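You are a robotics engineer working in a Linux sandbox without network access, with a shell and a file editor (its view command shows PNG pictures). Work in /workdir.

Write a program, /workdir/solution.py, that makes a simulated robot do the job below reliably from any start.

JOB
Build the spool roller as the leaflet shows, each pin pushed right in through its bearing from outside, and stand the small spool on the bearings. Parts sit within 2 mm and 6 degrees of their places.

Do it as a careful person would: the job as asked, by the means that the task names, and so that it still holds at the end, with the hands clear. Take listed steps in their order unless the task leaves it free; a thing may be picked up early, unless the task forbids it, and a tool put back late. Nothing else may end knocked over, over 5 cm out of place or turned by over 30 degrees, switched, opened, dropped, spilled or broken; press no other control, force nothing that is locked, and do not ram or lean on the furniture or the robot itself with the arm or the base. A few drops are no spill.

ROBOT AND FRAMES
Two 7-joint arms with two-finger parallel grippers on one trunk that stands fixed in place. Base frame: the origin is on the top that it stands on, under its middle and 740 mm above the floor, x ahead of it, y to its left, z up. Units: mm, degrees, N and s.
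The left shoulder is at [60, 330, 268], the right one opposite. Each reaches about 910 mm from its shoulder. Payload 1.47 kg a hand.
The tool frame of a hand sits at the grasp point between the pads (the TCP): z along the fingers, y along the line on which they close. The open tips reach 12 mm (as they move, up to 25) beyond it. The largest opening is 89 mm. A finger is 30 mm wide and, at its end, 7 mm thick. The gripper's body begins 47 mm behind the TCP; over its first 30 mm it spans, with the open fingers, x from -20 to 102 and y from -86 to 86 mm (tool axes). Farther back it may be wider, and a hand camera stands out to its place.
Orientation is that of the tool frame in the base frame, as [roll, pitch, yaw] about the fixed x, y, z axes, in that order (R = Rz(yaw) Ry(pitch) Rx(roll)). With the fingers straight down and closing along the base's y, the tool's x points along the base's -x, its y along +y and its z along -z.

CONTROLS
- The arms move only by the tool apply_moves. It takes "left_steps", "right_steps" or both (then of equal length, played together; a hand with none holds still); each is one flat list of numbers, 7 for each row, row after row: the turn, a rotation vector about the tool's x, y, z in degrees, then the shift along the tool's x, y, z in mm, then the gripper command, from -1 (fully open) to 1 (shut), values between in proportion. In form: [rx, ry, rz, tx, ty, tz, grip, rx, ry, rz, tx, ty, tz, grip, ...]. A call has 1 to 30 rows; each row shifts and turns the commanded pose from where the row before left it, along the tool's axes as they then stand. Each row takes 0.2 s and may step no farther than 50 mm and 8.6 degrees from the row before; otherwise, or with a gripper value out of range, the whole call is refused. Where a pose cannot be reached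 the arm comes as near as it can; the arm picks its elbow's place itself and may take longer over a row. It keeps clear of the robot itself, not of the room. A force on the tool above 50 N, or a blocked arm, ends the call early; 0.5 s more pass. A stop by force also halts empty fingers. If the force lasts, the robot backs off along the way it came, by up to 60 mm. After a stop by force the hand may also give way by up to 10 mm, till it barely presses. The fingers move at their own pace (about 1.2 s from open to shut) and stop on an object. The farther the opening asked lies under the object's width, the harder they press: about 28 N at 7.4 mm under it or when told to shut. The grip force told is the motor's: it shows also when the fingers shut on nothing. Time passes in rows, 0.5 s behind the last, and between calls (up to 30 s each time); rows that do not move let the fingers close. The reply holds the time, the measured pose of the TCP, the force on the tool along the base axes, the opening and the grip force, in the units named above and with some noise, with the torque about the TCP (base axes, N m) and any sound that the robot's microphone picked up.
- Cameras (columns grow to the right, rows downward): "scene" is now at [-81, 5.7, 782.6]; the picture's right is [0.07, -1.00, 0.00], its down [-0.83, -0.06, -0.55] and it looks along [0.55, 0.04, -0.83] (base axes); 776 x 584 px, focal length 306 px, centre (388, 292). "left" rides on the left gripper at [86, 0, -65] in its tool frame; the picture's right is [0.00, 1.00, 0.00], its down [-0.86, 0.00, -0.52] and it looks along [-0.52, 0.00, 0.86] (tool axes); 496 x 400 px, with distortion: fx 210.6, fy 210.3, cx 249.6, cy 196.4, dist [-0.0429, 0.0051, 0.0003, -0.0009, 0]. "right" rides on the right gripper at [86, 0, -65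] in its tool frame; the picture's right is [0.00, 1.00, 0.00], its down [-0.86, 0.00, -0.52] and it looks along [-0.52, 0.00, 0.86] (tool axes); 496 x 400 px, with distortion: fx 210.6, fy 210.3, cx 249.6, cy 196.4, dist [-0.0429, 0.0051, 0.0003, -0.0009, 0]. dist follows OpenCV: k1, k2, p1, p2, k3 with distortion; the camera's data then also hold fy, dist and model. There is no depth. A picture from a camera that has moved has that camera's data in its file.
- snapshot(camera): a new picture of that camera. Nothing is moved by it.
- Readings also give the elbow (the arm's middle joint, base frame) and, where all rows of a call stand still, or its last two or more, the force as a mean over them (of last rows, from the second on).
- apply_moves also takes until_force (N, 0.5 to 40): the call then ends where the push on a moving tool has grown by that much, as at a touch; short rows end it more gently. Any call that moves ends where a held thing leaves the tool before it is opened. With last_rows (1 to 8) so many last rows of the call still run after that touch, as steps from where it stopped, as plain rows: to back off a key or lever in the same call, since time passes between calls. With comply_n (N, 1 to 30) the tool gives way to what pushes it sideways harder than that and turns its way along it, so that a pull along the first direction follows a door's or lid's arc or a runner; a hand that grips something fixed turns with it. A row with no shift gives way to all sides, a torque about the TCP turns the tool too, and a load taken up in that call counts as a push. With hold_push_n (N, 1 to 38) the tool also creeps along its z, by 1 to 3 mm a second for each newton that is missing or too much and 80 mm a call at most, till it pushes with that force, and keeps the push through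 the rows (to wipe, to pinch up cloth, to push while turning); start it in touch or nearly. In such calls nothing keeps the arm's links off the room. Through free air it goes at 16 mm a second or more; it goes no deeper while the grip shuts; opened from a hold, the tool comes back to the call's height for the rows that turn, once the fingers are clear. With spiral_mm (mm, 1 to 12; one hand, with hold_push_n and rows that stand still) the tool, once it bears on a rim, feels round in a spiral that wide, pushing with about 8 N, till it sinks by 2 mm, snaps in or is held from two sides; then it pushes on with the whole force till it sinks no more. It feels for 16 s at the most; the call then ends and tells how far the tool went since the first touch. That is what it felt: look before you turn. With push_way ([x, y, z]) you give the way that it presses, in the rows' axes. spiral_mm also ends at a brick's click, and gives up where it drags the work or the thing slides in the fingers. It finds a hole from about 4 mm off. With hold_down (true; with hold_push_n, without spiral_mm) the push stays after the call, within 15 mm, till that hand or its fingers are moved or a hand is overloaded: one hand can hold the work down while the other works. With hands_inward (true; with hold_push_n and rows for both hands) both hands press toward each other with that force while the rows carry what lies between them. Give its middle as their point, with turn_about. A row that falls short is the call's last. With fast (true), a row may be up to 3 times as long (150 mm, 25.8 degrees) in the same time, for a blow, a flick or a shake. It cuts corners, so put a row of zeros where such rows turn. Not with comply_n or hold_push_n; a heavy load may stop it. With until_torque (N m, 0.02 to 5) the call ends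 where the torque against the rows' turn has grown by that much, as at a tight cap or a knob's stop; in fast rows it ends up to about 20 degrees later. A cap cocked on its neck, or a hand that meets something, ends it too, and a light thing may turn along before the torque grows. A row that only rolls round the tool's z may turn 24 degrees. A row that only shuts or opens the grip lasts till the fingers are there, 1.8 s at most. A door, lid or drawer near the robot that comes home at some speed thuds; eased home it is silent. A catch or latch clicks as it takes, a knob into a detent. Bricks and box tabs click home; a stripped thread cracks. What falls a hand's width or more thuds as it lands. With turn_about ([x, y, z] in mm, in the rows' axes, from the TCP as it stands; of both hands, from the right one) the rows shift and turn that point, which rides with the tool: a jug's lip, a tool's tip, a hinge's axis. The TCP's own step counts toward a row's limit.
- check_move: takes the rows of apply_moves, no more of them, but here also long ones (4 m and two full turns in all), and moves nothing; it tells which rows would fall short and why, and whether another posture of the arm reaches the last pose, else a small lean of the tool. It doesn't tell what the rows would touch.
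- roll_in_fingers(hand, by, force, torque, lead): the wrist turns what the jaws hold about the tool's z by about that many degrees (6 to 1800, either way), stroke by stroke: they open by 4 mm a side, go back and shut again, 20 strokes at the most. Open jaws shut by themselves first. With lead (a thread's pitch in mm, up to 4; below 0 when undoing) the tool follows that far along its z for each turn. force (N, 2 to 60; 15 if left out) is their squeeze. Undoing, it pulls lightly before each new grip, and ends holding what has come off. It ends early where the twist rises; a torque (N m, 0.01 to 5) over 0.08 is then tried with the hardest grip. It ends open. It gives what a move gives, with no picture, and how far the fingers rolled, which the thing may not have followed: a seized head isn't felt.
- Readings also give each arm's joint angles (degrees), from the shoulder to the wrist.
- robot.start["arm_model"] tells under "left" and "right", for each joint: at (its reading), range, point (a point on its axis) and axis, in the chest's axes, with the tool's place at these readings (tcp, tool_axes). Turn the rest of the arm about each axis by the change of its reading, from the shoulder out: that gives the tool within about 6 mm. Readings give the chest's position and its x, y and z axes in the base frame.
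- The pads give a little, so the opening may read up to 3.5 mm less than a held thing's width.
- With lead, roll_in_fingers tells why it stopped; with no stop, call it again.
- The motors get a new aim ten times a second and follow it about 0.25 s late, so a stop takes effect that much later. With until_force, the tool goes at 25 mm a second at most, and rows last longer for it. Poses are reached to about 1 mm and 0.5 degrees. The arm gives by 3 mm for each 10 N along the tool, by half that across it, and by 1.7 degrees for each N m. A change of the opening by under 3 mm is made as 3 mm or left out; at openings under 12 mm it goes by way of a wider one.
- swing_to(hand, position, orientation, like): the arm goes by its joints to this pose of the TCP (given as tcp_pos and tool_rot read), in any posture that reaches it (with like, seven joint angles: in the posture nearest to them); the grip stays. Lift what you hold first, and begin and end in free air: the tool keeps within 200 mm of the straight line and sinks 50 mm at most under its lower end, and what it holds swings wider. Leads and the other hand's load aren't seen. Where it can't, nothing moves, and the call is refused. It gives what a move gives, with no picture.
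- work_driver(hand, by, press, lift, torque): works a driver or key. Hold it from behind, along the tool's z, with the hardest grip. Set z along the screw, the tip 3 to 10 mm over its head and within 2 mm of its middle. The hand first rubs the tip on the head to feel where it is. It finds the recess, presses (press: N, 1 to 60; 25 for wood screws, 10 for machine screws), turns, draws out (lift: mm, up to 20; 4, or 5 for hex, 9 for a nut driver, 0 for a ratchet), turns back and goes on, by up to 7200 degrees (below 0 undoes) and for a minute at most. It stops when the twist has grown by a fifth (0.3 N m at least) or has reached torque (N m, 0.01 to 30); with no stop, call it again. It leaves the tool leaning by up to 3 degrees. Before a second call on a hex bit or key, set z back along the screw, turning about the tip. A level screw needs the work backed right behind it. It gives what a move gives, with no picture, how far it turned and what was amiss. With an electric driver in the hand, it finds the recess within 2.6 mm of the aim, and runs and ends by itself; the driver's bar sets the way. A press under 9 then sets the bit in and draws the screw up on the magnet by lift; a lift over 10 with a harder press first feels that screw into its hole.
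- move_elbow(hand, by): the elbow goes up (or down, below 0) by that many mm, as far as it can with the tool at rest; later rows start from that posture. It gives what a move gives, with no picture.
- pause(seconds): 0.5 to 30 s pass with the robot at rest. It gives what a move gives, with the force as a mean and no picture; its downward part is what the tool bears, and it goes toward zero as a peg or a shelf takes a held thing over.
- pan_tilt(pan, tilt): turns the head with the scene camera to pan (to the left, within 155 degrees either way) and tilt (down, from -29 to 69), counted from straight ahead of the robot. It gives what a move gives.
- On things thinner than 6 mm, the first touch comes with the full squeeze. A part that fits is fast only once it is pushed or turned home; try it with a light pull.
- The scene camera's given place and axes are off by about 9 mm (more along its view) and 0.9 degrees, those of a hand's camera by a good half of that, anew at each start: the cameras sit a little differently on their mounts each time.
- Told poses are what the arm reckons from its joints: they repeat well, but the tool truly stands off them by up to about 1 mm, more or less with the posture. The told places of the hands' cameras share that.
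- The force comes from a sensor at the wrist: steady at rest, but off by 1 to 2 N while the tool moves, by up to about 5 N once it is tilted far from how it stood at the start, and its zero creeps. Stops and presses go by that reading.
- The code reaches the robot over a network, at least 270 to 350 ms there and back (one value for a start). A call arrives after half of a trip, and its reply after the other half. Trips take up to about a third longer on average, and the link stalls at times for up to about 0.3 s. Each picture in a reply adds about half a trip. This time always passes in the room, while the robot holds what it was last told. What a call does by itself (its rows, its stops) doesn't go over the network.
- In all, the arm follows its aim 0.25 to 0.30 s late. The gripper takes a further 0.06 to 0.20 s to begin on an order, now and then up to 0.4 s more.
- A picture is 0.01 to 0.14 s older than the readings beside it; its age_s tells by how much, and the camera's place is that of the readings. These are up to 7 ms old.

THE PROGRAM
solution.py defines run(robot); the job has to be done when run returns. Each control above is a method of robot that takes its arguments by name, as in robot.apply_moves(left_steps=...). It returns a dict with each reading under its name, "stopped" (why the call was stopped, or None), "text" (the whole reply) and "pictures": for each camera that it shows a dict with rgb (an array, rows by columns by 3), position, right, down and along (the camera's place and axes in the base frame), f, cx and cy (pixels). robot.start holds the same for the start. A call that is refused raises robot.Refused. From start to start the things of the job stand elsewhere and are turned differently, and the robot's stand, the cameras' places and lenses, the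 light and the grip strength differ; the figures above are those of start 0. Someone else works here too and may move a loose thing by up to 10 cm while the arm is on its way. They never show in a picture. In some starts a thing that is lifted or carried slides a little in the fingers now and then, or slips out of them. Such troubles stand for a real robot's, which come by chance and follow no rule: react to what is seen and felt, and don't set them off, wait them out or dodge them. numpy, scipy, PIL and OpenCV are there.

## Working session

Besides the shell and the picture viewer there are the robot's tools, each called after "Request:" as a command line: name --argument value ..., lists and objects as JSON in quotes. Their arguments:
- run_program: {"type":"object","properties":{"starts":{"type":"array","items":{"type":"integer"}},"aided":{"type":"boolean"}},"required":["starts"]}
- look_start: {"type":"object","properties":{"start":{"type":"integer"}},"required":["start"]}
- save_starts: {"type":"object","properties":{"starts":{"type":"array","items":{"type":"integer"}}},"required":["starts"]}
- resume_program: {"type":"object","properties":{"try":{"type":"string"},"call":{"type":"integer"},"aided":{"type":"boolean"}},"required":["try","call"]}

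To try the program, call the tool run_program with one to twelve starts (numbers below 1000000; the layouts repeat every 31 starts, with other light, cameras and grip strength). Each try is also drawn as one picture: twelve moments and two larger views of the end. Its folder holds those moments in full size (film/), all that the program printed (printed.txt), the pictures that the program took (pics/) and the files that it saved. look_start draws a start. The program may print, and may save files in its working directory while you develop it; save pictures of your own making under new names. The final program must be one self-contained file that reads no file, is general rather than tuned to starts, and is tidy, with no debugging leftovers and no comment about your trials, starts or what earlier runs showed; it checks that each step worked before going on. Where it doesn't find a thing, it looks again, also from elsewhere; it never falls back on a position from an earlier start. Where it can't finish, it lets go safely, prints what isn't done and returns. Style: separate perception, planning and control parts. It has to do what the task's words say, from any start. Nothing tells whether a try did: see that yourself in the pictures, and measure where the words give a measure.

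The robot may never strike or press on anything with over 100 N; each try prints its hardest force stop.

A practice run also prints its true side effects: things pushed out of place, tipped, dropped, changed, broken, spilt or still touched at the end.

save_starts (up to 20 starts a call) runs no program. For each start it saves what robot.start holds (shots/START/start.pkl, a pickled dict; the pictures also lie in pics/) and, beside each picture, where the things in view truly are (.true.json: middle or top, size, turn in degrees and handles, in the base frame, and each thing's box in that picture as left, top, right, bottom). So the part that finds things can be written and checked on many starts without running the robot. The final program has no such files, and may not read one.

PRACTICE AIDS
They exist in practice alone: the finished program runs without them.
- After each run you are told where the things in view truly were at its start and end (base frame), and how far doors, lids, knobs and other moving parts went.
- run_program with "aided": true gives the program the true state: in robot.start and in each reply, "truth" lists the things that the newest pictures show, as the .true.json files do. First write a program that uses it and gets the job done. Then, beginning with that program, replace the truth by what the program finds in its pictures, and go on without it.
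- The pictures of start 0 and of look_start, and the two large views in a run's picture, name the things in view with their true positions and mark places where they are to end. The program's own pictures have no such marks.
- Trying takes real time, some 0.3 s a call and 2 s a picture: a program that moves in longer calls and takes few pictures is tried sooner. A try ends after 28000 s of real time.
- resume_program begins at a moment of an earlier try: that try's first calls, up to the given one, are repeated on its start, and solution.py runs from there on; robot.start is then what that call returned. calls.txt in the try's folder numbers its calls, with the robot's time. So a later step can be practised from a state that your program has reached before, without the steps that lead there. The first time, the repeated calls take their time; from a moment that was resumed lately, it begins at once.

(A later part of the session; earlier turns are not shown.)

View /workdir/runs/027_start21/film.png

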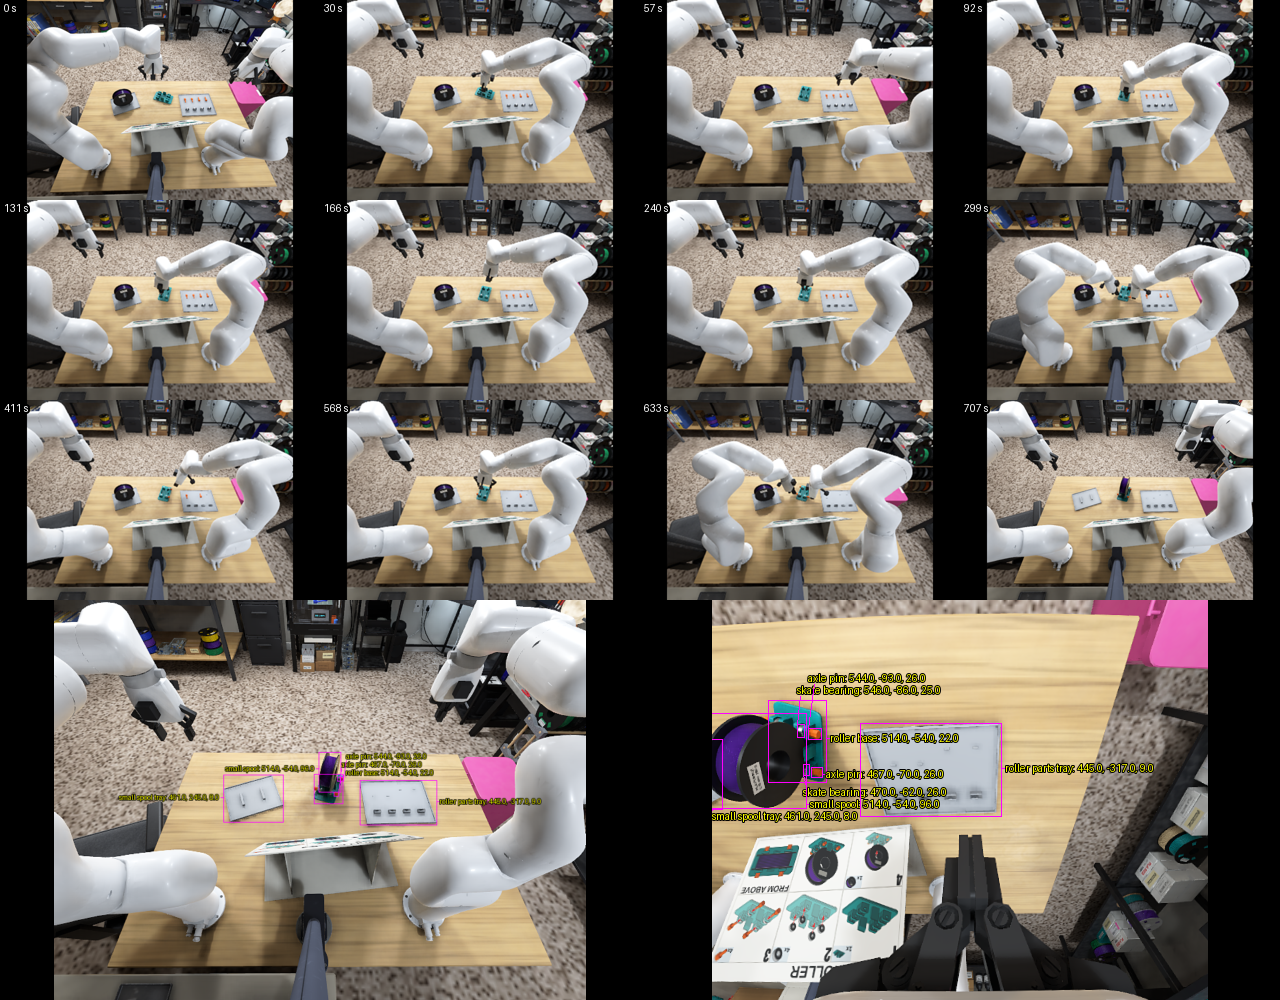

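```bash
cd /workdir && ls && wc -l src/*.py dev/*.py && cat dev/mk.sh dev/dbg.py && cat src/a_geometry.py src/b_models.py
```

```text
bak
dev
pics
runs
shots
solution.py
src
start0
tab.py
   158 src/a_geometry.py
   122 src/b_models.py
   184 src/c_picture.py
   298 src/d_find.py
   257 src/e_plan.py
   176 src/f_control.py
   422 src/g_job.py
    17 dev/crop.py
    46 dev/dbg.py
    22 dev/e1.py
    16 dev/e10.py
    25 dev/e11.py
    21 dev/e12.py
     7 dev/e2.py
    20 dev/e3.py
    21 dev/e4.py
    20 dev/e5.py
    10 dev/e6.py
    24 dev/e7.py
    17 dev/e8.py
    22 dev/e9.py
    12 dev/exp_common.py
    17 dev/f1.py
    38 dev/f2.py
    17 dev/f3.py
   194 dev/fit0.py
    46 dev/kin0.py
    39 dev/lib0.py
    11 dev/mont.py
    18 dev/t1.py
     8 dev/t2.py
    12 dev/t3.py
    18 dev/t4.py
    27 dev/view.py
  2362 total
cd /workdir; cat src/[a-z]_*.py dev/dbg.py $1 > solution.py; python -c "import ast;ast.parse(open(\"solution.py\").read())"
import pickle as _pk,sys,linecache
np.set_printoptions(precision=2,suppress=True,linewidth=170)
_n=[0]
def _wrap_look():
    old=Picture.__init__
    def init(self,data,tool=None,opening=None,mount=None,load=None):
        old(self,data,tool,opening,mount,load)
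        _n[0]+=1; self.n=_n[0]
        if mount is CAMERA_MOUNT and sys._getframe(1).f_lineno and 'camera_mount' in linecache.getline(sys._getframe(1).f_code.co_filename,sys._getframe(1).f_lineno): _n[0]-=1; return
        if SAVE: _pk.dump(dict(data=data,tool=tool,opening=opening,mount=mount,load=None if load is None else ([k for k in ('PIN','SPOOL','BEARING') if globals()[k] is load[0]][0],load[1])),open(f'p{_n[0]:03d}.pkl','wb'))
    Picture.__init__=init
SAVE=True
_wrap_look()
def six(T): return np.r_[T[:3,3],rotation_vector(T)].round(2)
def truths(reply):
    T={}
    for t in reply.get('truth',[]): T.setdefault(t['name'],[]).append(t)
    return T

def LOG(*a):
    def f(x):
        if isinstance(x,np.ndarray): return str(six(x) if x.shape==(4,4) else x.round(2))
        if isinstance(x,(float,np.floating)): return f'{x:.2f}'
        if isinstance(x,Kind): return [k for k,v in globals().items() if v is x and k.endswith('KIND')][0]
        return str(x)
    print(f'   [p{_n[0]}]',*map(f,a))

def _trace():
    for name in ('inspect','move_base','fetch_bearing','fit_bearing','fetch_pin','fit_pin','press_again','fetch_spool','stand_spool','survey','recover'):
        def make(name,old):
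            def f(self,*a,**k):
                print('==',name,[x for x in a if isinstance(x,(tuple,list))],'t',self.link.reply['time_s'],'call',_c[0]);return old(self,*a,**k)
            return f
        if hasattr(Job,name): setattr(Job,name,make(name,getattr(Job,name)))
    oc,os_=Link.call,Link.snapshot
    def call(self,*a,**k):
        _c[0]+=1;r=oc(self,*a,**k)
        if r and 'on the row' not in r: print('   stop',_c[0],r)
        for l in self.reply['text'].split('\n'):
            if 'sound' in l.lower() or 'heard' in l: print('   heard',_c[0],l[:150])
        return r
    def snap(self,c):
        r=os_(self,c);_c[0]+=1;return r
    Link.call,Link.snapshot=call,snap
_c=[0]
_trace()
"""Builds the spool roller: four bearings into the forks, four pins through them, the spool on top.

Parts of this file: geometry, part models, perception, planning, control, the job.
Lengths are mm, angles degrees, forces N; a pose is a 4 x 4 matrix in the robot's base frame.
"""
import itertools
from contextlib import contextmanager
from functools import cached_property

import cv2
import numpy as np
from numpy.linalg import inv, norm
from scipy.spatial.transform import Rotation


# ======================================================================================
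# Geometry
# ======================================================================================

def frame(position=(0, 0, 0), rotation=None):
    pose = np.eye(4)
    pose[:3, 3] = position
    if rotation is not None:
        pose[:3, :3] = rotation
    return pose


def shift(x=0.0, y=0.0, z=0.0):
    return frame((x, y, z))


def turn(axis, angle):
    return frame(rotation=Rotation.from_euler(axis, angle, degrees=True).as_matrix())


def twist(six):
    """The pose given by a shift and a rotation vector."""
    return frame(six[:3], Rotation.from_rotvec(six[3:], degrees=True).as_matrix())


def rotation_vector(pose):
    return Rotation.from_matrix(pose[:3, :3]).as_rotvec(degrees=True)


def upright(x, y, yaw, z=0.0):
    return shift(x, y, z) @ turn('z', yaw)


def heading(pose):
    return float(np.degrees(np.arctan2(pose[1, 0], pose[0, 0])))


def wrap(angle, period=360.0):
    return (angle + period / 2) % period - period / 2


def moved(pose, points):
    return np.asarray(points, float) @ pose[:3, :3].T + pose[:3, 3]


def apart(a, b):
    """How far two poses stand from each other."""
    return float(norm(a[:3, 3] - b[:3, 3]))


def unit(vectors):
    return vectors / np.maximum(norm(vectors, axis=-1, keepdims=True), 1e-9)


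FINGERS_DOWN = turn('x', 180)


class Shape:
    """A union of convex solids, with the edges by which it is recognised in a picture."""

    def __init__(self):
        self.normals, self.offsets, self.first_plane = np.zeros((0, 3)), np.zeros(0), []
        self.edges, self.corners = np.zeros((0, 4, 3)), []

    def loft(self, a, b, edges='abs'):
        """Adds the solid between two rings; edges picks those of ring a, ring b and the sides."""
        middle = (a.mean(0) + b.mean(0)) / 2
        next_a, next_b = np.roll(a, -1, 0), np.roll(b, -1, 0)

        def outward(normal, point):
            return unit(normal) * np.sign(((point - middle) * normal).sum(-1, keepdims=True))

        sides = outward(np.cross(next_b - a, b - next_a), (a + b) / 2)
        cap_a = outward(np.cross(a - a.mean(0), next_a - a.mean(0)).sum(0), a[0])
        cap_b = outward(np.cross(b - b.mean(0), next_b - b.mean(0)).sum(0), b[0])
        self.first_plane.append(len(self.normals))
        self.normals = np.vstack([self.normals, cap_a, cap_b, sides])
        self.offsets = np.r_[self.offsets, cap_a @ a[0], cap_b @ b[0], (sides * a).sum(1)]
        self.corners.append(np.vstack([a, b]))
        kinds = {'a': (a, next_a, cap_a, sides), 'b': (b, next_b, cap_b, sides),
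                 's': (a, b, np.roll(sides, 1, 0), sides)}
        for kind in edges:
            self.edges = np.vstack([self.edges, np.stack(np.broadcast_arrays(*kinds[kind]), 1)])
        return self

    def prism(self, outline, axis, start, end, edges='abs', mirror=(1, 1, 1)):
        return self.loft(ring(outline, axis, start) * mirror, ring(outline, axis, end) * mirror, edges)

    def box(self, xs, ys, zs, edges='abs'):
        return self.prism(rectangle(xs, ys), 2, zs[0], zs[1], edges)

    def mark(self, loop, normal):
        """Adds a closed line on a face, such as the rim of a hole."""
        line = np.broadcast_arrays(loop, np.roll(loop, -1, 0), np.array(normal, float), np.zeros(3))
        self.edges = np.vstack([self.edges, np.stack(line, 1)])
        return self

    def hides(self, eye, points):
        """Which points the shape hides from the eye."""
        rate = (points - eye) @ self.normals.T
        reach = (self.offsets - 0.12 - self.normals @ eye) / np.where(abs(rate) < 1e-9, 1e-9, rate)
        enter = np.maximum.reduceat(np.where(rate < 0, reach, -1e9), self.first_plane, axis=1)
        leave = np.minimum.reduceat(np.where(rate >= 0, reach, 1e9), self.first_plane, axis=1)
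        return ((enter < leave) & (enter < 1) & (leave > 0)).any(1)

    def edge_points(self, eye, spacing, outline_only=False):
        """Points on the edges that the eye sees, and the edges' directions there."""
        a, b, face0, face1 = self.edges.transpose(1, 0, 2)
        front0, front1 = ((eye - a) * face0).sum(1) > 0, ((eye - a) * face1).sum(1) > 0
        crease = front0 & front1 & ((face0 * face1).sum(1) < 0.8)
        used = np.flatnonzero((front0 != front1) | crease)
        counts = np.maximum(1, np.round(norm(b - a, axis=1)[used] / spacing)).astype(int)
        index = np.repeat(used, counts)
        share = np.concatenate([[]] + [(np.arange(n) + 0.5) / n for n in counts])
        points = a[index] + share[:, None] * (b - a)[index]
        outward = (face0 + face1)[index]
        if outline_only:
            sight = unit(points - eye)
            aside = unit(outward - sight * (outward * sight).sum(1, keepdims=True))
            seen = ~self.hides(eye, eye + 3 * (points + 0.5 * aside - eye))
        else:
            seen = ~self.hides(eye, points + 0.25 * outward)
        return points[seen], unit(b - a)[index][seen]


def arc(x, y, radius, start, end, count):
    angles = np.radians(np.linspace(start, end, count))
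    return list(zip(x + radius * np.cos(angles), y + radius * np.sin(angles)))


def circle(x, y, radius, count, phase=0.0):
    return arc(x, y, radius, phase, phase + 360 - 360 / count, count)


def rectangle(xs, ys):
    return [(xs[0], ys[0]), (xs[1], ys[0]), (xs[1], ys[1]), (xs[0], ys[1])]


def ring(outline, axis, level):
    """A flat outline set at a level along an axis."""
    return np.insert(np.array(outline, float), axis, level, axis=1)


# ======================================================================================
# Part models
# ======================================================================================
# Roller base: origin on the table under its middle, x along its length, y along the pins.
FORK_X, SLOT_Y, FORK_FACE_Y = 40.0, 21.0, 33.0
CHEEK_TOP, AXLE_Z, TAB_TOP = 33.8, 26.0, 44.0
FORKS = list(itertools.product((-1, 1), (-1, 1)))
# Bearing: origin in its middle, y along its axis.
BEARING_RADIUS, BEARING_WIDTH, BEARING_REST_Z = 11.0, 7.0, 21.0
# Pin: origin on its axis where head and shaft meet, x toward the tip.
HEAD_LENGTH, HEAD_WIDTH, SHAFT_LENGTH, PIN_REST_Z = 14.0, 15.0, 24.0, 11.5
# Spool: origin in its middle, y along its axis.
SPOOL_RADIUS, SPOOL_WIDTH, SPOOL_REST_Z = 70.0, 46.0, 75.5
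SPOOL_SEATED_Z = AXLE_Z + np.sqrt((SPOOL_RADIUS + BEARING_RADIUS) ** 2 - FORK_X ** 2)
# Parts tray: origin on the table under its middle, x along the rows, y toward the bearings' pockets.
TRAY_FLOOR, TRAY_RIM = 4.0, 9.0
POCKETS = [shift(x, 50, BEARING_REST_Z) for x in (84, 28, -28, -84)]
# Gripper, in the tool frame.
FULL_OPENING, FINGER_HALF_WIDTH = 89.0, 15.0
CAMERA_MOUNT = frame((86, 0, -65), Rotation.from_euler('xyz', (-31.15, 0, 90), degrees=True).as_matrix())


def base_shape():
    plate = [point for k, (sx, sy) in enumerate(((1, 1), (-1, 1), (-1, -1), (1, -1)))
             for point in arc(sx * 62.8, sy * 30.8, 12.2, 90 * k, 90 * k + 90, 6)]
    shape = Shape().prism(plate, 2, 6.2, 7.0, 'b')
    cheek = ([(27.2, 7), (52.85, 7)] + arc(48.85, CHEEK_TOP - 4, 4, 0, 90, 5)
             + arc(31.2, CHEEK_TOP - 4, 4, 90, 180, 5))
    for sx, sy in FORKS:
        mirror = (sx, sy, 1)
        shape.prism(cheek, 1, 9, 17, mirror=mirror).prism(cheek, 1, 25.1, 32.9, mirror=mirror)
        shape.prism(rectangle((27.2, 52.85), (7, 22.9)), 1, 16.5, 25.6, 's', mirror)
    tab = [(24.6, 7), (31.05, 7), (31.05, TAB_TOP), (28.8, TAB_TOP), (24.6, 36.2)]
    for sy in (-1, 1):
        shape.prism(tab, 0, -12, 12, mirror=(1, sy, 1))
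    return shape


def bearing_shape():
    shape = Shape().prism(circle(0, 0, BEARING_RADIUS, 32), 1, -BEARING_WIDTH / 2, BEARING_WIDTH / 2)
    for side, seal_rim in itertools.product((-1, 1), (6.0, 9.6)):
        shape.mark(ring(circle(0, 0, seal_rim, 24), 1, side * BEARING_WIDTH / 2), (0, side, 0))
    return shape


def pocketed_bearing_shape():
    shape = bearing_shape()
    for side in (-1, 1):
        shape.box((-13, 13), (side * 4, side * 7), (TRAY_FLOOR - BEARING_REST_Z, -3.3), 'b')
        shape.box((side * 11.5, side * 14.5), (-4, 4), (TRAY_FLOOR - BEARING_REST_Z, -3.3), 'b')
    return shape


def pin_shape():
    shaft = circle(0, 0, 3.8, 24)
    shape = Shape().prism(circle(0, 0, 8.0, 8, 22.5), 0, 0.2 - HEAD_LENGTH, 0)
    shape.prism(shaft, 0, -0.5, SHAFT_LENGTH - 2.35, 'bs')
    return shape.loft(ring(shaft, 0, SHAFT_LENGTH - 2.35), ring(circle(0, 0, 2, 24), 0, SHAFT_LENGTH), 'bs')


def spool_shape():
    shape = Shape().prism(circle(0, 0, 58.4, 48), 1, -18.7, 18.7)
    for side in (-1, 1):
        shape.prism(circle(0, 0, SPOOL_RADIUS, 60), 1, side * 19, side * SPOOL_WIDTH / 2)
    return shape


def tray_shape():
    shape = Shape().box((-130, 130), (-100, 100), (0, TRAY_FLOOR), '')
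    for side in (-1, 1):
        shape.box((-130, 130), (side * 96, side * 100), (0, TRAY_RIM), 'ab')
        shape.box((side * 126, side * 130), (-100, 100), (0, TRAY_RIM), 'ab')
    return shape.mark(ring(rectangle((-125.8, 125.8), (-95.8, 95.8)), 2, TRAY_FLOOR), (0, 0, 1))


def leaflet_shape():
    shape = Shape().prism([(-96.5, 0), (-92, 0), (55, 263), (52, 265)], 0, -210, 210)
    shape.box((-210, 210), (-94, 96.5), (0, 2), 'b')
    for x in (-140, 140):
        shape.prism([(-93, 0), (96, 0), (15, 235)], 0, x - 1, x + 1, '')
    return shape


def tip_reach(opening):
    """How far the finger tips reach beyond the TCP; they swing on links as they open."""
    return -31.3 + float(np.sqrt(54.85 ** 2 - (opening / 2 - 8.9) ** 2))


def finger_shape(opening):
    inner, tip, shape = opening / 2 + 0.2, tip_reach(opening), Shape()
    for side in (-1, 1):
        shape.box((-14.75, 14.75), (side * inner, side * (inner + 7)), (tip - 32, tip), 'bs')
        shape.box((-7.8, 7.8), (side * (inner + 6), side * (inner + 13.6)), (tip - 32, tip - 10.4), 'bs')
    return shape


def gripper_screen(opening, margin):
    """All of the gripper that stands in its own camera's view, grown by a margin."""
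    inner, tip, shape = opening / 2 - margin, tip_reach(opening) + margin, Shape()
    for side in (-1, 1):
        shape.box((-15 - margin, 15 + margin), (side * inner, side * (inner + 7 + 2 * margin)), (-60, tip))
        shape.box((-8 - margin, 8 + margin), (side * inner, side * (inner + 14 + 2 * margin)), (-60, tip - 10))
    links = [(side * (inner + out), z) for side, order in ((1, 1), (-1, -1))
             for out, z in ((20, tip - 38), (50, -44), (50, -62))[::order]]
    return shape.prism(links, 0, -16, 16).box((-40, 40), (-52, 52), (-62, -43))


BASE, BEARING, PIN, SPOOL = base_shape(), bearing_shape(), pin_shape(), spool_shape()
TRAY, LEAFLET, POCKETED_BEARING = tray_shape(), leaflet_shape(), pocketed_bearing_shape()
PIN_HALO = Shape().box((-HEAD_LENGTH - 4, SHAFT_LENGTH + 4), (-12, 12), (-10, 10))


def bearing_seat(fork):
    """A bearing's place in a fork, in the base's frame."""
    return shift(fork[0] * FORK_X, fork[1] * SLOT_Y, AXLE_Z)


def pin_seat(fork):
    """A pin's place in a fork, in the base's frame."""
    return upright(fork[0] * FORK_X, fork[1] * FORK_FACE_Y, -90 * fork[1], AXLE_Z)
```

```bash
cd /workdir && cat src/g_job.py
```

```text
# ======================================================================================
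# The job
# ======================================================================================

PIN_HOME = 1.0          # a pin that stands out less than this is right in
PRESS_FORCE = 46.5      # just under the force at which the robot stops itself
MOST_SETBACKS = 4


class Job:
    """Looks at the roller, does the first step that is still open, and looks again."""

    def __init__(self, robot):
        self.link, self.bench = Link(robot), Bench()
        self.planner = Planner(robot.start, self.bench)
        self.pilot = Pilot(self.link, self.planner)
        self.arms = self.pilot.arms
        self.surveyed = self.corrected = self.built = self.done = False

    def run(self):
        self.bench.survey(Picture(self.link.reply['pictures']['scene']), ['leaflet'])
        setbacks = 0
        while not self.done:
            try:
                self.next_step()
            except Setback as setback:
                print(f'Setback: {setback}.')
                setbacks += 1
                if setbacks > MOST_SETBACKS:
                    raise Stuck('too much went wrong') from None
                self.recover()
        for arm in self.arms.values():
            self.pilot.park(arm)

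    def next_step(self):
        bench = self.bench
        if not self.surveyed:
            self.survey(list(bench.KINDS))
        if self.built:
            return self.stand_spool()
        self.inspect()
        empty = [fork for fork in FORKS if fork not in bench.bearings]
        proud = [fork for fork, standout in bench.pins.items() if standout > PIN_HOME]
        if not empty and not proud and len(bench.pins) == len(FORKS):
            self.built = True
        elif self.set_base():
            pass
        elif empty:
            self.fit_bearing(empty[0])
        elif proud:
            self.press_again(proud[0])
        else:
            self.fit_next_pin()

    def recover(self):
        """Brings low hands up out of the work."""
        for arm in self.arms.values():
            if arm.load is not None and arm.opening < 3:
                arm.load = None
            if arm.pose[2, 3] < 90:
                arm.lift(90 - arm.pose[2, 3], step=10)

    # Looking --------------------------------------------------------------------------

    def survey(self, names):
        """Finds the named things with the scene camera, the arms out of its view."""
        for arm in self.arms.values():
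            self.pilot.park(arm)
        for name in names:
            setattr(self.bench, name, None)
        for pan, tilt in (0, 55), (20, 50), (-20, 50), (0, 40):
            self.link.call('pan_tilt', pan=pan, tilt=tilt)
            self.bench.survey(Picture(self.link.snapshot('scene')), self.bench.missing())
            if not self.bench.missing():
                self.surveyed = True
                return
        raise Stuck(f'the {" and the ".join(self.bench.missing())} could not be found')

    def inspect(self):
        """Looks down on the base, and reads off which parts are in."""
        bench = self.bench
        arm = self.pilot.alone(self.holder() or self.arms['right'])
        for _ in range(4):
            thought = bench.base
            self.pilot.go(arm, [[view_pose(thought[:2, 3], heading(thought) + way, 115)] for way in (0, 180)],
                          arm.opening)
            picture = arm.look()
            surprise = bench.see_base(picture)
            if surprise is None:
                self.survey(['base'])
                continue
            if not self.corrected and apart(bench.base, thought) < 35:
                bench.correct((bench.base - thought)[:2, 3])
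            self.corrected = True
            if surprise < 20:
                return bench.see_forks(picture)
        raise Setback('the base is not seen well')

    def check_base(self, arm, allowance):
        """Measures the base from where the hand is; gives the picture."""
        picture = arm.look()
        surprise = self.bench.see_base(picture)
        if surprise is None or surprise > allowance:
            raise Setback('the base is not where it was')
        return picture

    def view_tray(self):
        """A picture of the whole tray from the pins' side."""
        arm, bench = self.pilot.alone(self.arms['right']), self.bench
        for _ in range(3):
            thought = bench.tray
            self.pilot.go(arm, [[thought @ upright(0, -10, -90, 200) @ FINGERS_DOWN]], arm.opening)
            picture = arm.look()
            tray = TRAY_KIND.locate(picture, thought, [(LEAFLET, bench.leaflet)])
            if tray is None:
                self.survey(['tray'])
                continue
            bench.tray = upright(*tray[:2, 3], heading(tray))
            if apart(tray, thought) < 30:
                return picture
        raise Setback('the tray is not seen well')

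    # Gripping -------------------------------------------------------------------------

    def holder(self):
        return next((arm for arm in self.arms.values() if arm.load is not None), None)

    @staticmethod
    def grasp(arm, tool, width, name):
        """Comes down on a thing with open fingers and shuts them on it."""
        wide = arm.opening
        if not arm.steer(tool, step=5, until_force=4):
            if apart(arm.pose, tool) > 3:
                raise Setback(f'the fingers met something on their way to the {name}')
            arm.lift(1.5)
        arm.set_opening(0)
        if not width - 3 < arm.opening < width + 1.5:
            found = arm.opening
            arm.set_opening(wide)
            raise Setback(f'the fingers shut to {found:.0f} mm on the {name}')

    # The base -------------------------------------------------------------------------

    def set_base(self):
        """Moves the base to where both hands can work on it, unless it is there; tells whether it did."""
        base = self.bench.base
        merit = self.planner.rate_work_poses([base])[0] if abs(heading(base)) < 50 else -np.inf
        if merit > AMPLE_ROOM / 2:
            return False
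        goal, best = self.planner.work_pose(base)
        LOG('work pose', merit, best, goal)
        if merit > best - 8:
            return False
        self.move_base(goal, [wrap(heading(goal) - heading(base), 180)])
        return True

    def move_base(self, goal, twists):
        """Takes the base by its tabs, carries it to the goal's place and turns it there by one of the angles."""
        bench, ways = self.bench, list(itertools.product(twists, both_ways(BASE_GRIP)))

        def path(angle, grip):
            there = upright(*goal[:2, 3], heading(bench.base), bench.base[2, 3] + 2)
            return ([shift(z=55) @ bench.base @ grip, bench.base @ grip]
                    + [there @ turn('z', angle * share) @ grip for share in np.linspace(0, 1, 5)])

        paths = [path(*way) for way in ways]
        arm = self.pilot.alone(self.arms[self.planner.best_side(paths, 82)[0]])
        if arm.load is not None:
            self.put_down(arm)
        angle, grip = ways[self.pilot.go(arm, paths, 82)]
        arm.set_opening(82)
        self.check_base(arm, 10)
        above, tool, *stations = path(angle, grip)
        arm.move(above)
        self.grasp(arm, tool, 62, 'base')
        try:
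            arm.lift(2)
            for station in stations[::2]:
                if not arm.move(station, step=10, until_force=8):
                    raise Setback('the base met something')
            arm.lift(-2)
        finally:
            bench.base = arm.pose @ inv(grip)
            arm.set_opening(82)
        arm.lift(55)

    # The bearings ---------------------------------------------------------------------

    def fetch_bearing(self):
        """Takes a bearing from the tray; gives the arm that holds it."""
        bearings = pocketed_bearings(self.view_tray(), self.bench.tray)
        if not bearings:
            raise Setback('no bearing is found')
        grips = both_ways(BEARING_GRIP)
        paths = [[shift(z=height) @ bearings[0] @ grip for height in (50, 0)] for grip in grips]
        arm = self.pilot.alone(self.arms[self.planner.best_side(paths, 22)[0]])
        grip = grips[self.pilot.go(arm, paths, 22)]
        if arm.mount is None:
            arm.look()
        arm.set_opening(22)
        arm.move(shift(z=22) @ bearings[0] @ grip, step=10, until_force=5)
        bearing = measure_pocketed_bearing(arm.look(), bearings[0])
        if bearing is None:
            raise Setback('the bearing is not where it was')
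        self.grasp(arm, bearing @ grip, BEARING_WIDTH, 'bearing')
        arm.load = BEARING, inv(BEARING_GRIP)
        arm.lift(55, step=12)
        return arm

    def fit_bearing(self, fork):
        """Lowers a bearing into a fork's slot, and lets it drop onto its seat."""
        arm, bench = self.holder() or self.fetch_bearing(), self.bench
        entry = CHEEK_TOP + BEARING_RADIUS - AXLE_Z

        def over(height, aside=0.0):
            return bench.base @ bearing_seat(fork) @ shift(0, aside, height) @ grip

        grips = both_ways(BEARING_GRIP)[::-fork[0]]
        paths = [[shift(z=height) @ bench.base @ bearing_seat(fork) @ grip for height in (50, 5)] for grip in grips]
        grip = grips[self.pilot.go(arm, paths, arm.opening)]
        self.check_base(arm, 10)
        for aside in 0, 0.5, -0.5, 1, -1:
            arm.steer(over(entry + 9), step=10, until_force=4)
            self.check_base(arm, 6)
            arm.steer(over(entry + 5, aside), step=2, until_force=4)
            arm.steer(over(entry + 1.5, aside), step=2, until_force=4)
            arm.steer(over(3, aside), step=2.5, until_force=3)
            LOG('bearing in', aside, inv(over(0)) @ arm.pose)
            if arm.pose[2, 3] < over(entry - 6)[2, 3]:
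                break
        else:
            raise Setback('the bearing does not go into its slot')
        arm.move(shift(z=arm.pose[2, 3] - arm.aim[2, 3] + 1) @ arm.aim)
        arm.set_opening(13)
        arm.load = None
        arm.lift(40)

    # The pins -------------------------------------------------------------------------

    def fit_next_pin(self):
        """Has a hand fit a pin on its own side of the base, or turns the base round where none can."""
        bench, arm = self.bench, self.holder()
        vacant = {side: [fork for fork in FORKS if fork[1] == OWN_SIDE[side] and fork not in bench.pins]
                  for side in ('right', 'left')}
        if arm is None:
            pins = loose_pins(self.view_tray(), bench)
            if not pins:
                raise Setback('no pin is found')
            side, pin = self.planner.pick_pin(pins, [side for side in vacant if vacant[side]])
            if vacant[side]:
                arm = self.pilot.alone(self.arms[side])
                self.fetch_pin(arm, pin)
        if arm is None or not vacant[arm.side]:
            return self.move_base(bench.base, (180, -180))
        self.fit_pin(arm, vacant[arm.side][0])

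    def fetch_pin(self, arm, pin):
        self.pilot.go(arm, [[shift(z=height) @ pin @ PIN_GRIP for height in (65, 0)]], 30)
        if arm.mount is None:
            arm.look()
        arm.set_opening(30)
        arm.move(shift(z=24) @ pin @ PIN_GRIP, step=10, until_force=5)
        pin = measure_pin(arm.look(), pin, self.bench)
        if pin is None:
            raise Setback('the pin is not where it was')
        self.grasp(arm, pin @ PIN_GRIP, HEAD_WIDTH, 'pin')
        arm.load = PIN, inv(arm.pose) @ pin
        arm.lift(70, step=12)

    def fit_pin(self, arm, fork):
        """Starts the held pin in its hole, takes the fingers behind its head and presses it home."""
        ready = self.bench.base @ pin_seat(fork) @ shift(-32) @ PIN_GRIP
        self.pilot.go(arm, [[shift(z=50) @ ready, ready]], 30)
        self.check_base(arm, 10)
        with self.backed(arm, fork) as standout:
            self.start_pin(arm, fork, standout)
            arm.set_opening(26)
            arm.load = None
            arm.move(arm.aim @ shift(19), step=8)
            arm.set_opening(0)
            self.press_pin(arm, fork, standout, 13)

    def press_again(self, fork):
        arm = self.pilot.alone(self.arms['left' if fork[1] == OWN_SIDE['left'] else 'right'])
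        to_go = self.bench.pins[fork]
        ready = press_pose(self.bench.base, fork, HEAD_LENGTH + to_go + 6, PRESS_LEAN)
        self.pilot.go(arm, [[shift(z=50) @ ready, ready]], arm.opening)
        arm.set_opening(0)
        self.check_base(arm, 10)
        with self.backed(arm, fork) as standout:
            if not arm.move(ready, step=8, until_force=4):
                raise Setback('the fingers met something behind the pin')
            self.press_pin(arm, fork, standout, to_go)

    @contextmanager
    def backed(self, arm, fork):
        """Has the other hand back the base in line with a fork's pin; both hands draw back afterwards.

        Yields a function that tells, from both hands' poses, how far a point stands out of the fork."""
        bench, helper, opposite = self.bench, self.pilot.other(arm), (fork[0], -fork[1])
        head = HEAD_LENGTH + max(bench.pins[opposite], 0) if opposite in bench.pins else 0
        ready, against = (press_pose(bench.base, opposite, head + gap, BACKING_LEAN) for gap in (6, -0.5))
        outward = bench.base[:3, 1] * fork[1]
        self.pilot.go(helper, [[shift(z=50) @ ready, ready]], helper.opening)
        helper.set_opening(0)
        if not helper.move(ready, step=8, until_force=4):
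            raise Setback('the backing fingers met something')
        helper.steer(against, step=2)
        try:
            yield lambda point: (point - helper.pose @ PRESS_EDGE)[:3, 3] @ outward - 2 * FORK_FACE_Y - head
        finally:
            back = {arm: 30 if arm.load is not None and arm.pose[2, 3] < 70 else 7, helper: -7}
            move_together({hand: shift(*outward * way) @ hand.pose for hand, way in back.items()}, 8)
            move_together({hand: shift(z=55) @ hand.aim for hand in back}, 4)

    def start_pin(self, arm, fork, standout):
        """Feeds the pin through the outer cheek until it meets the tight fit in the bearing."""
        def at(to_go, aside=0.0, up=0.0):
            return self.bench.base @ pin_seat(fork) @ shift(-to_go, aside, up + 0.2) @ inv(arm.load[1])

        if not arm.move(at(32), step=8, until_force=4):
            raise Setback('the pin met something beside the base')
        for aside, up in (0, 0), (0, 1.5), (0, -1.5), (1.5, 0), (-1.5, 0):
            picture = self.check_base(arm, 8)
            held = measure_held_pin(picture, arm.load[1])
            arm.steer(at(28.5, aside, up), step=2)
            arm.steer(at(25.5, aside, up), step=2)
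            arm.steer(at(4, aside, up), step=2.5, until_force=5)
            LOG('pin in', aside, up, standout(arm.pose @ arm.load[1]), inv(at(0)) @ arm.pose,
                self.bench.base[:3, :3].T @ arm.reading('ft_force'))
            if standout(arm.pose @ arm.load[1]) < 14:
                arm.move(shift(*(arm.pose - arm.aim)[:3, 3]) @ arm.aim @ shift(2))
                return
            arm.move(at(32), step=5)
        raise Setback('the pin does not go into its hole')

    def press_pin(self, arm, fork, standout, to_go):
        """Both hands close in along the pin, each kept on its line, until it goes no farther."""
        base, helper = self.bench.base, self.pilot.other(arm)
        arm.move(press_pose(base, fork, HEAD_LENGTH + to_go + 4, PRESS_LEAN), step=5, until_force=6)
        force_at_home = None
        for _ in range(40):
            force = max(norm(hand.reading('ft_force')) for hand in (arm, helper))
            left_over = standout(arm.pose @ PRESS_EDGE) - HEAD_LENGTH
            LOG('press', force, left_over, *[(inv(base) @ hand.pose @ PRESS_EDGE)[:3, 3] for hand in (arm, helper)])
            if left_over < 0 and force_at_home is None:
                force_at_home = force
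            if left_over < -6:
                raise Setback('the fingers are not on the pin')
            if force > min(PRESS_FORCE, (force_at_home or PRESS_FORCE) + 7):
                return
            stride, goals = np.clip(0.35 * (PRESS_FORCE - force), 0.7, 3), {}
            for hand, side in (arm, fork[1]), (helper, -fork[1]):
                x, _, z = (inv(base) @ hand.pose @ PRESS_EDGE)[:3, 3]
                way = (0.5 * (fork[0] * FORK_X - x), -side * stride, 0.7 * (AXLE_Z - z))
                goals[hand] = shift(*base[:3, :3] @ way) @ hand.aim
            move_together(goals, 1)

    # The spool ------------------------------------------------------------------------

    def fetch_spool(self):
        """Takes the spool by its flanges; gives the arm that holds it."""
        bench, grips = self.bench, both_ways(SPOOL_GRIP)
        among = self.planner.obstacles(spool=False)
        arm = self.pilot.alone(self.arms['left'])
        for _ in range(4):
            thought = bench.spool
            paths = [[shift(z=height) @ thought @ grip for height in (100, 0)] for grip in grips]
            grip = grips[self.pilot.go(arm, paths, FULL_OPENING, among=among)]
            arm.set_opening(FULL_OPENING)
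            spool = SPOOL_KIND.locate(arm.look(), thought, [(LEAFLET, bench.leaflet)])
            if spool is None:
                self.survey(['spool'])
                continue
            bench.spool = spool
            if apart(spool, thought) < 8 and abs(wrap(heading(spool) - heading(thought))) < 8:
                break
        else:
            raise Setback('the spool is not seen well')
        arm.move(shift(z=60) @ spool @ grip)
        self.grasp(arm, spool @ grip, SPOOL_WIDTH, 'spool')
        arm.load = SPOOL, inv(arm.pose) @ spool
        arm.lift(80, step=10)
        return arm

    def stand_spool(self):
        """Lowers the spool between the tabs onto the bearings, and checks how it stands."""
        arm, bench = self.holder() or self.fetch_spool(), self.bench
        seat = shift(z=SPOOL_SEATED_Z)
        ways = [(aside, seat @ turn('z', angle)) for aside in (100, -100) for angle in (0, 180)]
        paths = [[bench.base @ shift(0, y, z) @ place @ SPOOL_GRIP for y, z in ((aside, 45), (0, 45), (0, 0))]
                 for aside, place in ways]
        aside, place = ways[self.pilot.go(arm, paths, arm.opening)]
        picture = self.check_base(arm, 25)
        held, support = fit_pose(picture, SPOOL, picture.tool @ arm.load[1], (3, 0.5, 3, 1, 0, 1), (8, 5, 3, 2, 1.5),
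                                 picture.screens()[:1], 1.5)
        LOG('held spool', support, inv(picture.tool @ arm.load[1]) @ held)
        grip = shift(*-(inv(picture.tool) @ held)[:3, 3] * (1, -1, -1)) @ FINGERS_DOWN
        arm.move(bench.base @ shift(z=45) @ place @ grip, step=15)
        arm.steer(bench.base @ shift(z=22) @ place @ grip, step=5, until_force=3)
        arm.steer(bench.base @ shift(z=-5) @ place @ grip, step=2.5, until_force=3)
        LOG('spool down', inv(bench.base @ place @ grip) @ arm.pose, arm.reading('ft_force'))
        if (inv(bench.base @ place @ grip) @ arm.pose)[2, 3] < -4:
            raise Setback('the spool does not come down onto the bearings')
        arm.set_opening(70)
        arm.load, bench.spool = None, bench.base @ place
        arm.lift(80, step=15)
        arm.move(bench.base @ shift(0, 0.7 * aside, 80) @ place @ grip)
        picture = arm.look()
        spool, support = fit_pose(picture, SPOOL, bench.spool, (3, 3, 3, 3, 0, 3), (8, 5, 3, 2, 1.5), spacing=1.5)
        bench.spool = spool
        LOG('spool', bench.see_base(picture), support, inv(bench.base @ place) @ spool)
        self.done = True


def run(robot):
    try:
        Job(robot).run()
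    except Stuck as stuck:
        print(f'Not done: {stuck}.')
```

```bash
cd /workdir && cat src/f_control.py
```

```text
# ======================================================================================
# Control
# ======================================================================================

class Setback(Exception):
    """A step went wrong in a way that another try may mend."""


class Refusal(Setback):
    """The robot turned a call down; nothing moved."""


class Stuck(Exception):
    """The job can't be finished."""


class Link:
    """The robot's controls, and its latest readings."""

    def __init__(self, robot):
        self.robot, self.reply = robot, robot.start

    def call(self, control, **arguments):
        """Works a control; gives why it was stopped, or None."""
        try:
            self.reply = getattr(self.robot, control)(**arguments)
        except self.robot.Refused as refusal:
            raise Refusal(f'{control} was refused: {refusal}') from None
        return self.reply['stopped']

    def snapshot(self, camera):
        self.call('pause', seconds=0.5)
        return self.robot.snapshot(camera=camera)['pictures'][camera]


class Arm:
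    """One arm with its gripper and camera; it moves to poses given in the base frame."""

    def __init__(self, link, side):
        self.link, self.side = link, side
        self.aim, self.grip = self.pose, self.grip_for(self.opening)
        self.mount = None
        self.load = None    # the held thing's shape, and its pose in the tool frame

    def reading(self, name):
        return np.array(self.link.reply[f'{self.side}_{name}'], float)

    @property
    def pose(self):
        turned = Rotation.from_euler('xyz', self.reading('tool_rot'), degrees=True)
        return frame(self.reading('tcp_pos'), turned.as_matrix())

    @property
    def joints(self):
        return self.reading('joint angles')

    @property
    def opening(self):
        return float(self.reading('opening'))

    @staticmethod
    def grip_for(opening):
        return float(np.interp(opening, (0, 14.8, 21.9, 44.9, 66.8, 88.7), (1, 0.66, 0.5, 0, -0.5, -1)))

    def rows(self, goal, count):
        """The flat list of rows that leads straight from the aim to a pose."""
        way, swing = goal[:3, 3] - self.aim[:3, 3], rotation_vector(inv(self.aim) @ goal)
        stations = [shift(*way * share) @ self.aim @ twist(np.r_[0, 0, 0, swing * share])
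                    for share in np.linspace(0, 1, count + 1)]
        return [float(value) for a, b in zip(stations, stations[1:])
                for value in (*swing / count, *(inv(a) @ b)[:3, 3], self.grip)]

    def move(self, goal, step=30.0, until_force=None):
        """Goes straight to a pose, a step each row; tells whether it got there without a touch."""
        start, way = self.aim, goal[:3, 3] - self.aim[:3, 3]
        count = int(np.clip(np.ceil(max(norm(way) / step, norm(rotation_vector(inv(start) @ goal)) / 7)), 1, 30))
        options = {} if until_force is None else {'until_force': until_force}
        stopped = self.link.call('apply_moves', **{f'{self.side}_steps': self.rows(goal, count)}, **options)
        self.aim = goal
        if stopped and until_force and 'on the row' in stopped:
            self.aim = shift(*way * ((self.pose - goal)[:3, 3] @ way) / max(way @ way, 1e-9)) @ goal
        elif stopped or apart(self.pose, goal) > 5 + (until_force or 0):
            self.aim = self.pose
            raise Setback(f'the {self.side} hand did not get there: {stopped or "out of reach"}')
        return not stopped

    def steer(self, goal, **options):
        """A move that makes up for how far the tool now stands off its aim."""
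        return self.move(goal @ inv(self.pose) @ self.aim, **options)

    def lift(self, height, **options):
        return self.move(shift(z=height) @ self.aim, **options)

    def swing(self, goal, joints):
        """Goes by the joints to a pose, in the posture nearest to the given one."""
        angles = Rotation.from_matrix(goal[:3, :3]).as_euler('xyz', degrees=True)
        stopped = self.link.call('swing_to', hand=self.side, position=goal[:3, 3].tolist(),
                                 orientation=angles.tolist(), like=joints.tolist())
        self.aim = goal
        if stopped or apart(self.pose, goal) > 5:
            self.aim = self.pose
            raise Setback(f'the {self.side} arm did not swing through: {stopped or "out of reach"}')

    def set_opening(self, opening):
        if abs(self.grip_for(opening) - self.grip) > 1e-3:
            self.grip = self.grip_for(opening)
            self.link.call('apply_moves', **{f'{self.side}_steps': self.rows(self.aim, 1)})

    def look(self):
        """A picture from the hand's camera; the first that shows the fingers well also fixes its mount."""
        data = self.link.snapshot(self.side)
        if self.mount is None and self.load is None:
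            self.mount = camera_mount(Picture(data, self.pose, self.opening, CAMERA_MOUNT))
        return Picture(data, self.pose, self.opening, CAMERA_MOUNT if self.mount is None else self.mount, self.load)


def move_together(goals, count):
    """Moves both arms at once, each to its goal, and lets them settle so that the forces read true."""
    steps = {}
    for arm, goal in goals.items():
        steps[f'{arm.side}_steps'] = arm.rows(goal, count) + 2 * ([0.0] * 6 + [arm.grip])
        arm.aim = goal
    stopped = arm.link.call('apply_moves', **steps)
    if stopped:
        for arm in goals:
            arm.aim = arm.pose
        raise Setback(f'the hands were stopped: {stopped}')


class Pilot:
    """Takes the arms through free air, in the postures and by the routes that the planner finds."""

    def __init__(self, link, planner):
        self.planner = planner
        self.arms = {side: Arm(link, side) for side in OWN_SIDE}

    def other(self, arm):
        return self.arms['left' if arm.side == 'right' else 'right']

    def travel(self, arm, goal, joints):
        """Goes to a pose in a given posture; tells whether there was a way."""
        other = self.other(arm)
        routes = self.planner.routes(arm.side, arm.joints, joints, arm.opening, arm.load, other.joints, other.opening)
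        LOG('route', arm.side, goal, joints, np.array(routes[0][:2]) if routes else None)
        for up, down, above in routes[:1]:
            if up:
                arm.lift(up)
            try:
                arm.swing(shift(z=down) @ goal, above)
            except Refusal:
                return False
            if down:
                arm.move(goal)
        return bool(routes)

    def go(self, arm, paths, opening, among=None):
        """Goes to the start of the path that suits the arm best, the earlier ones preferred; gives its index."""
        merits, joints = self.planner.rate(arm.side, paths, opening, arm.load, among)
        costs = abs(joints - arm.joints)[..., :3].max(2) / 60 + np.arange(len(paths))[:, None]
        for index in np.argsort(np.nan_to_num(costs) - merits, axis=None)[:5]:
            path, elbow = np.unravel_index(index, merits.shape)
            if merits[path, elbow] > -3 and self.travel(arm, paths[path][0], joints[path, elbow]):
                return int(path)
        raise Setback(f'the {arm.side} arm finds no way to where it is needed')

    def park(self, arm):
        poses, blocks = self.planner.park_poses(arm.side)
        if min(apart(arm.pose, pose) for pose in poses) > 5:
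            self.go(arm, [[pose] for pose in poses], FULL_OPENING, blocks)

    def alone(self, arm):
        """Gets the other arm out of this one's way."""
        self.park(self.other(arm))
        return arm
```

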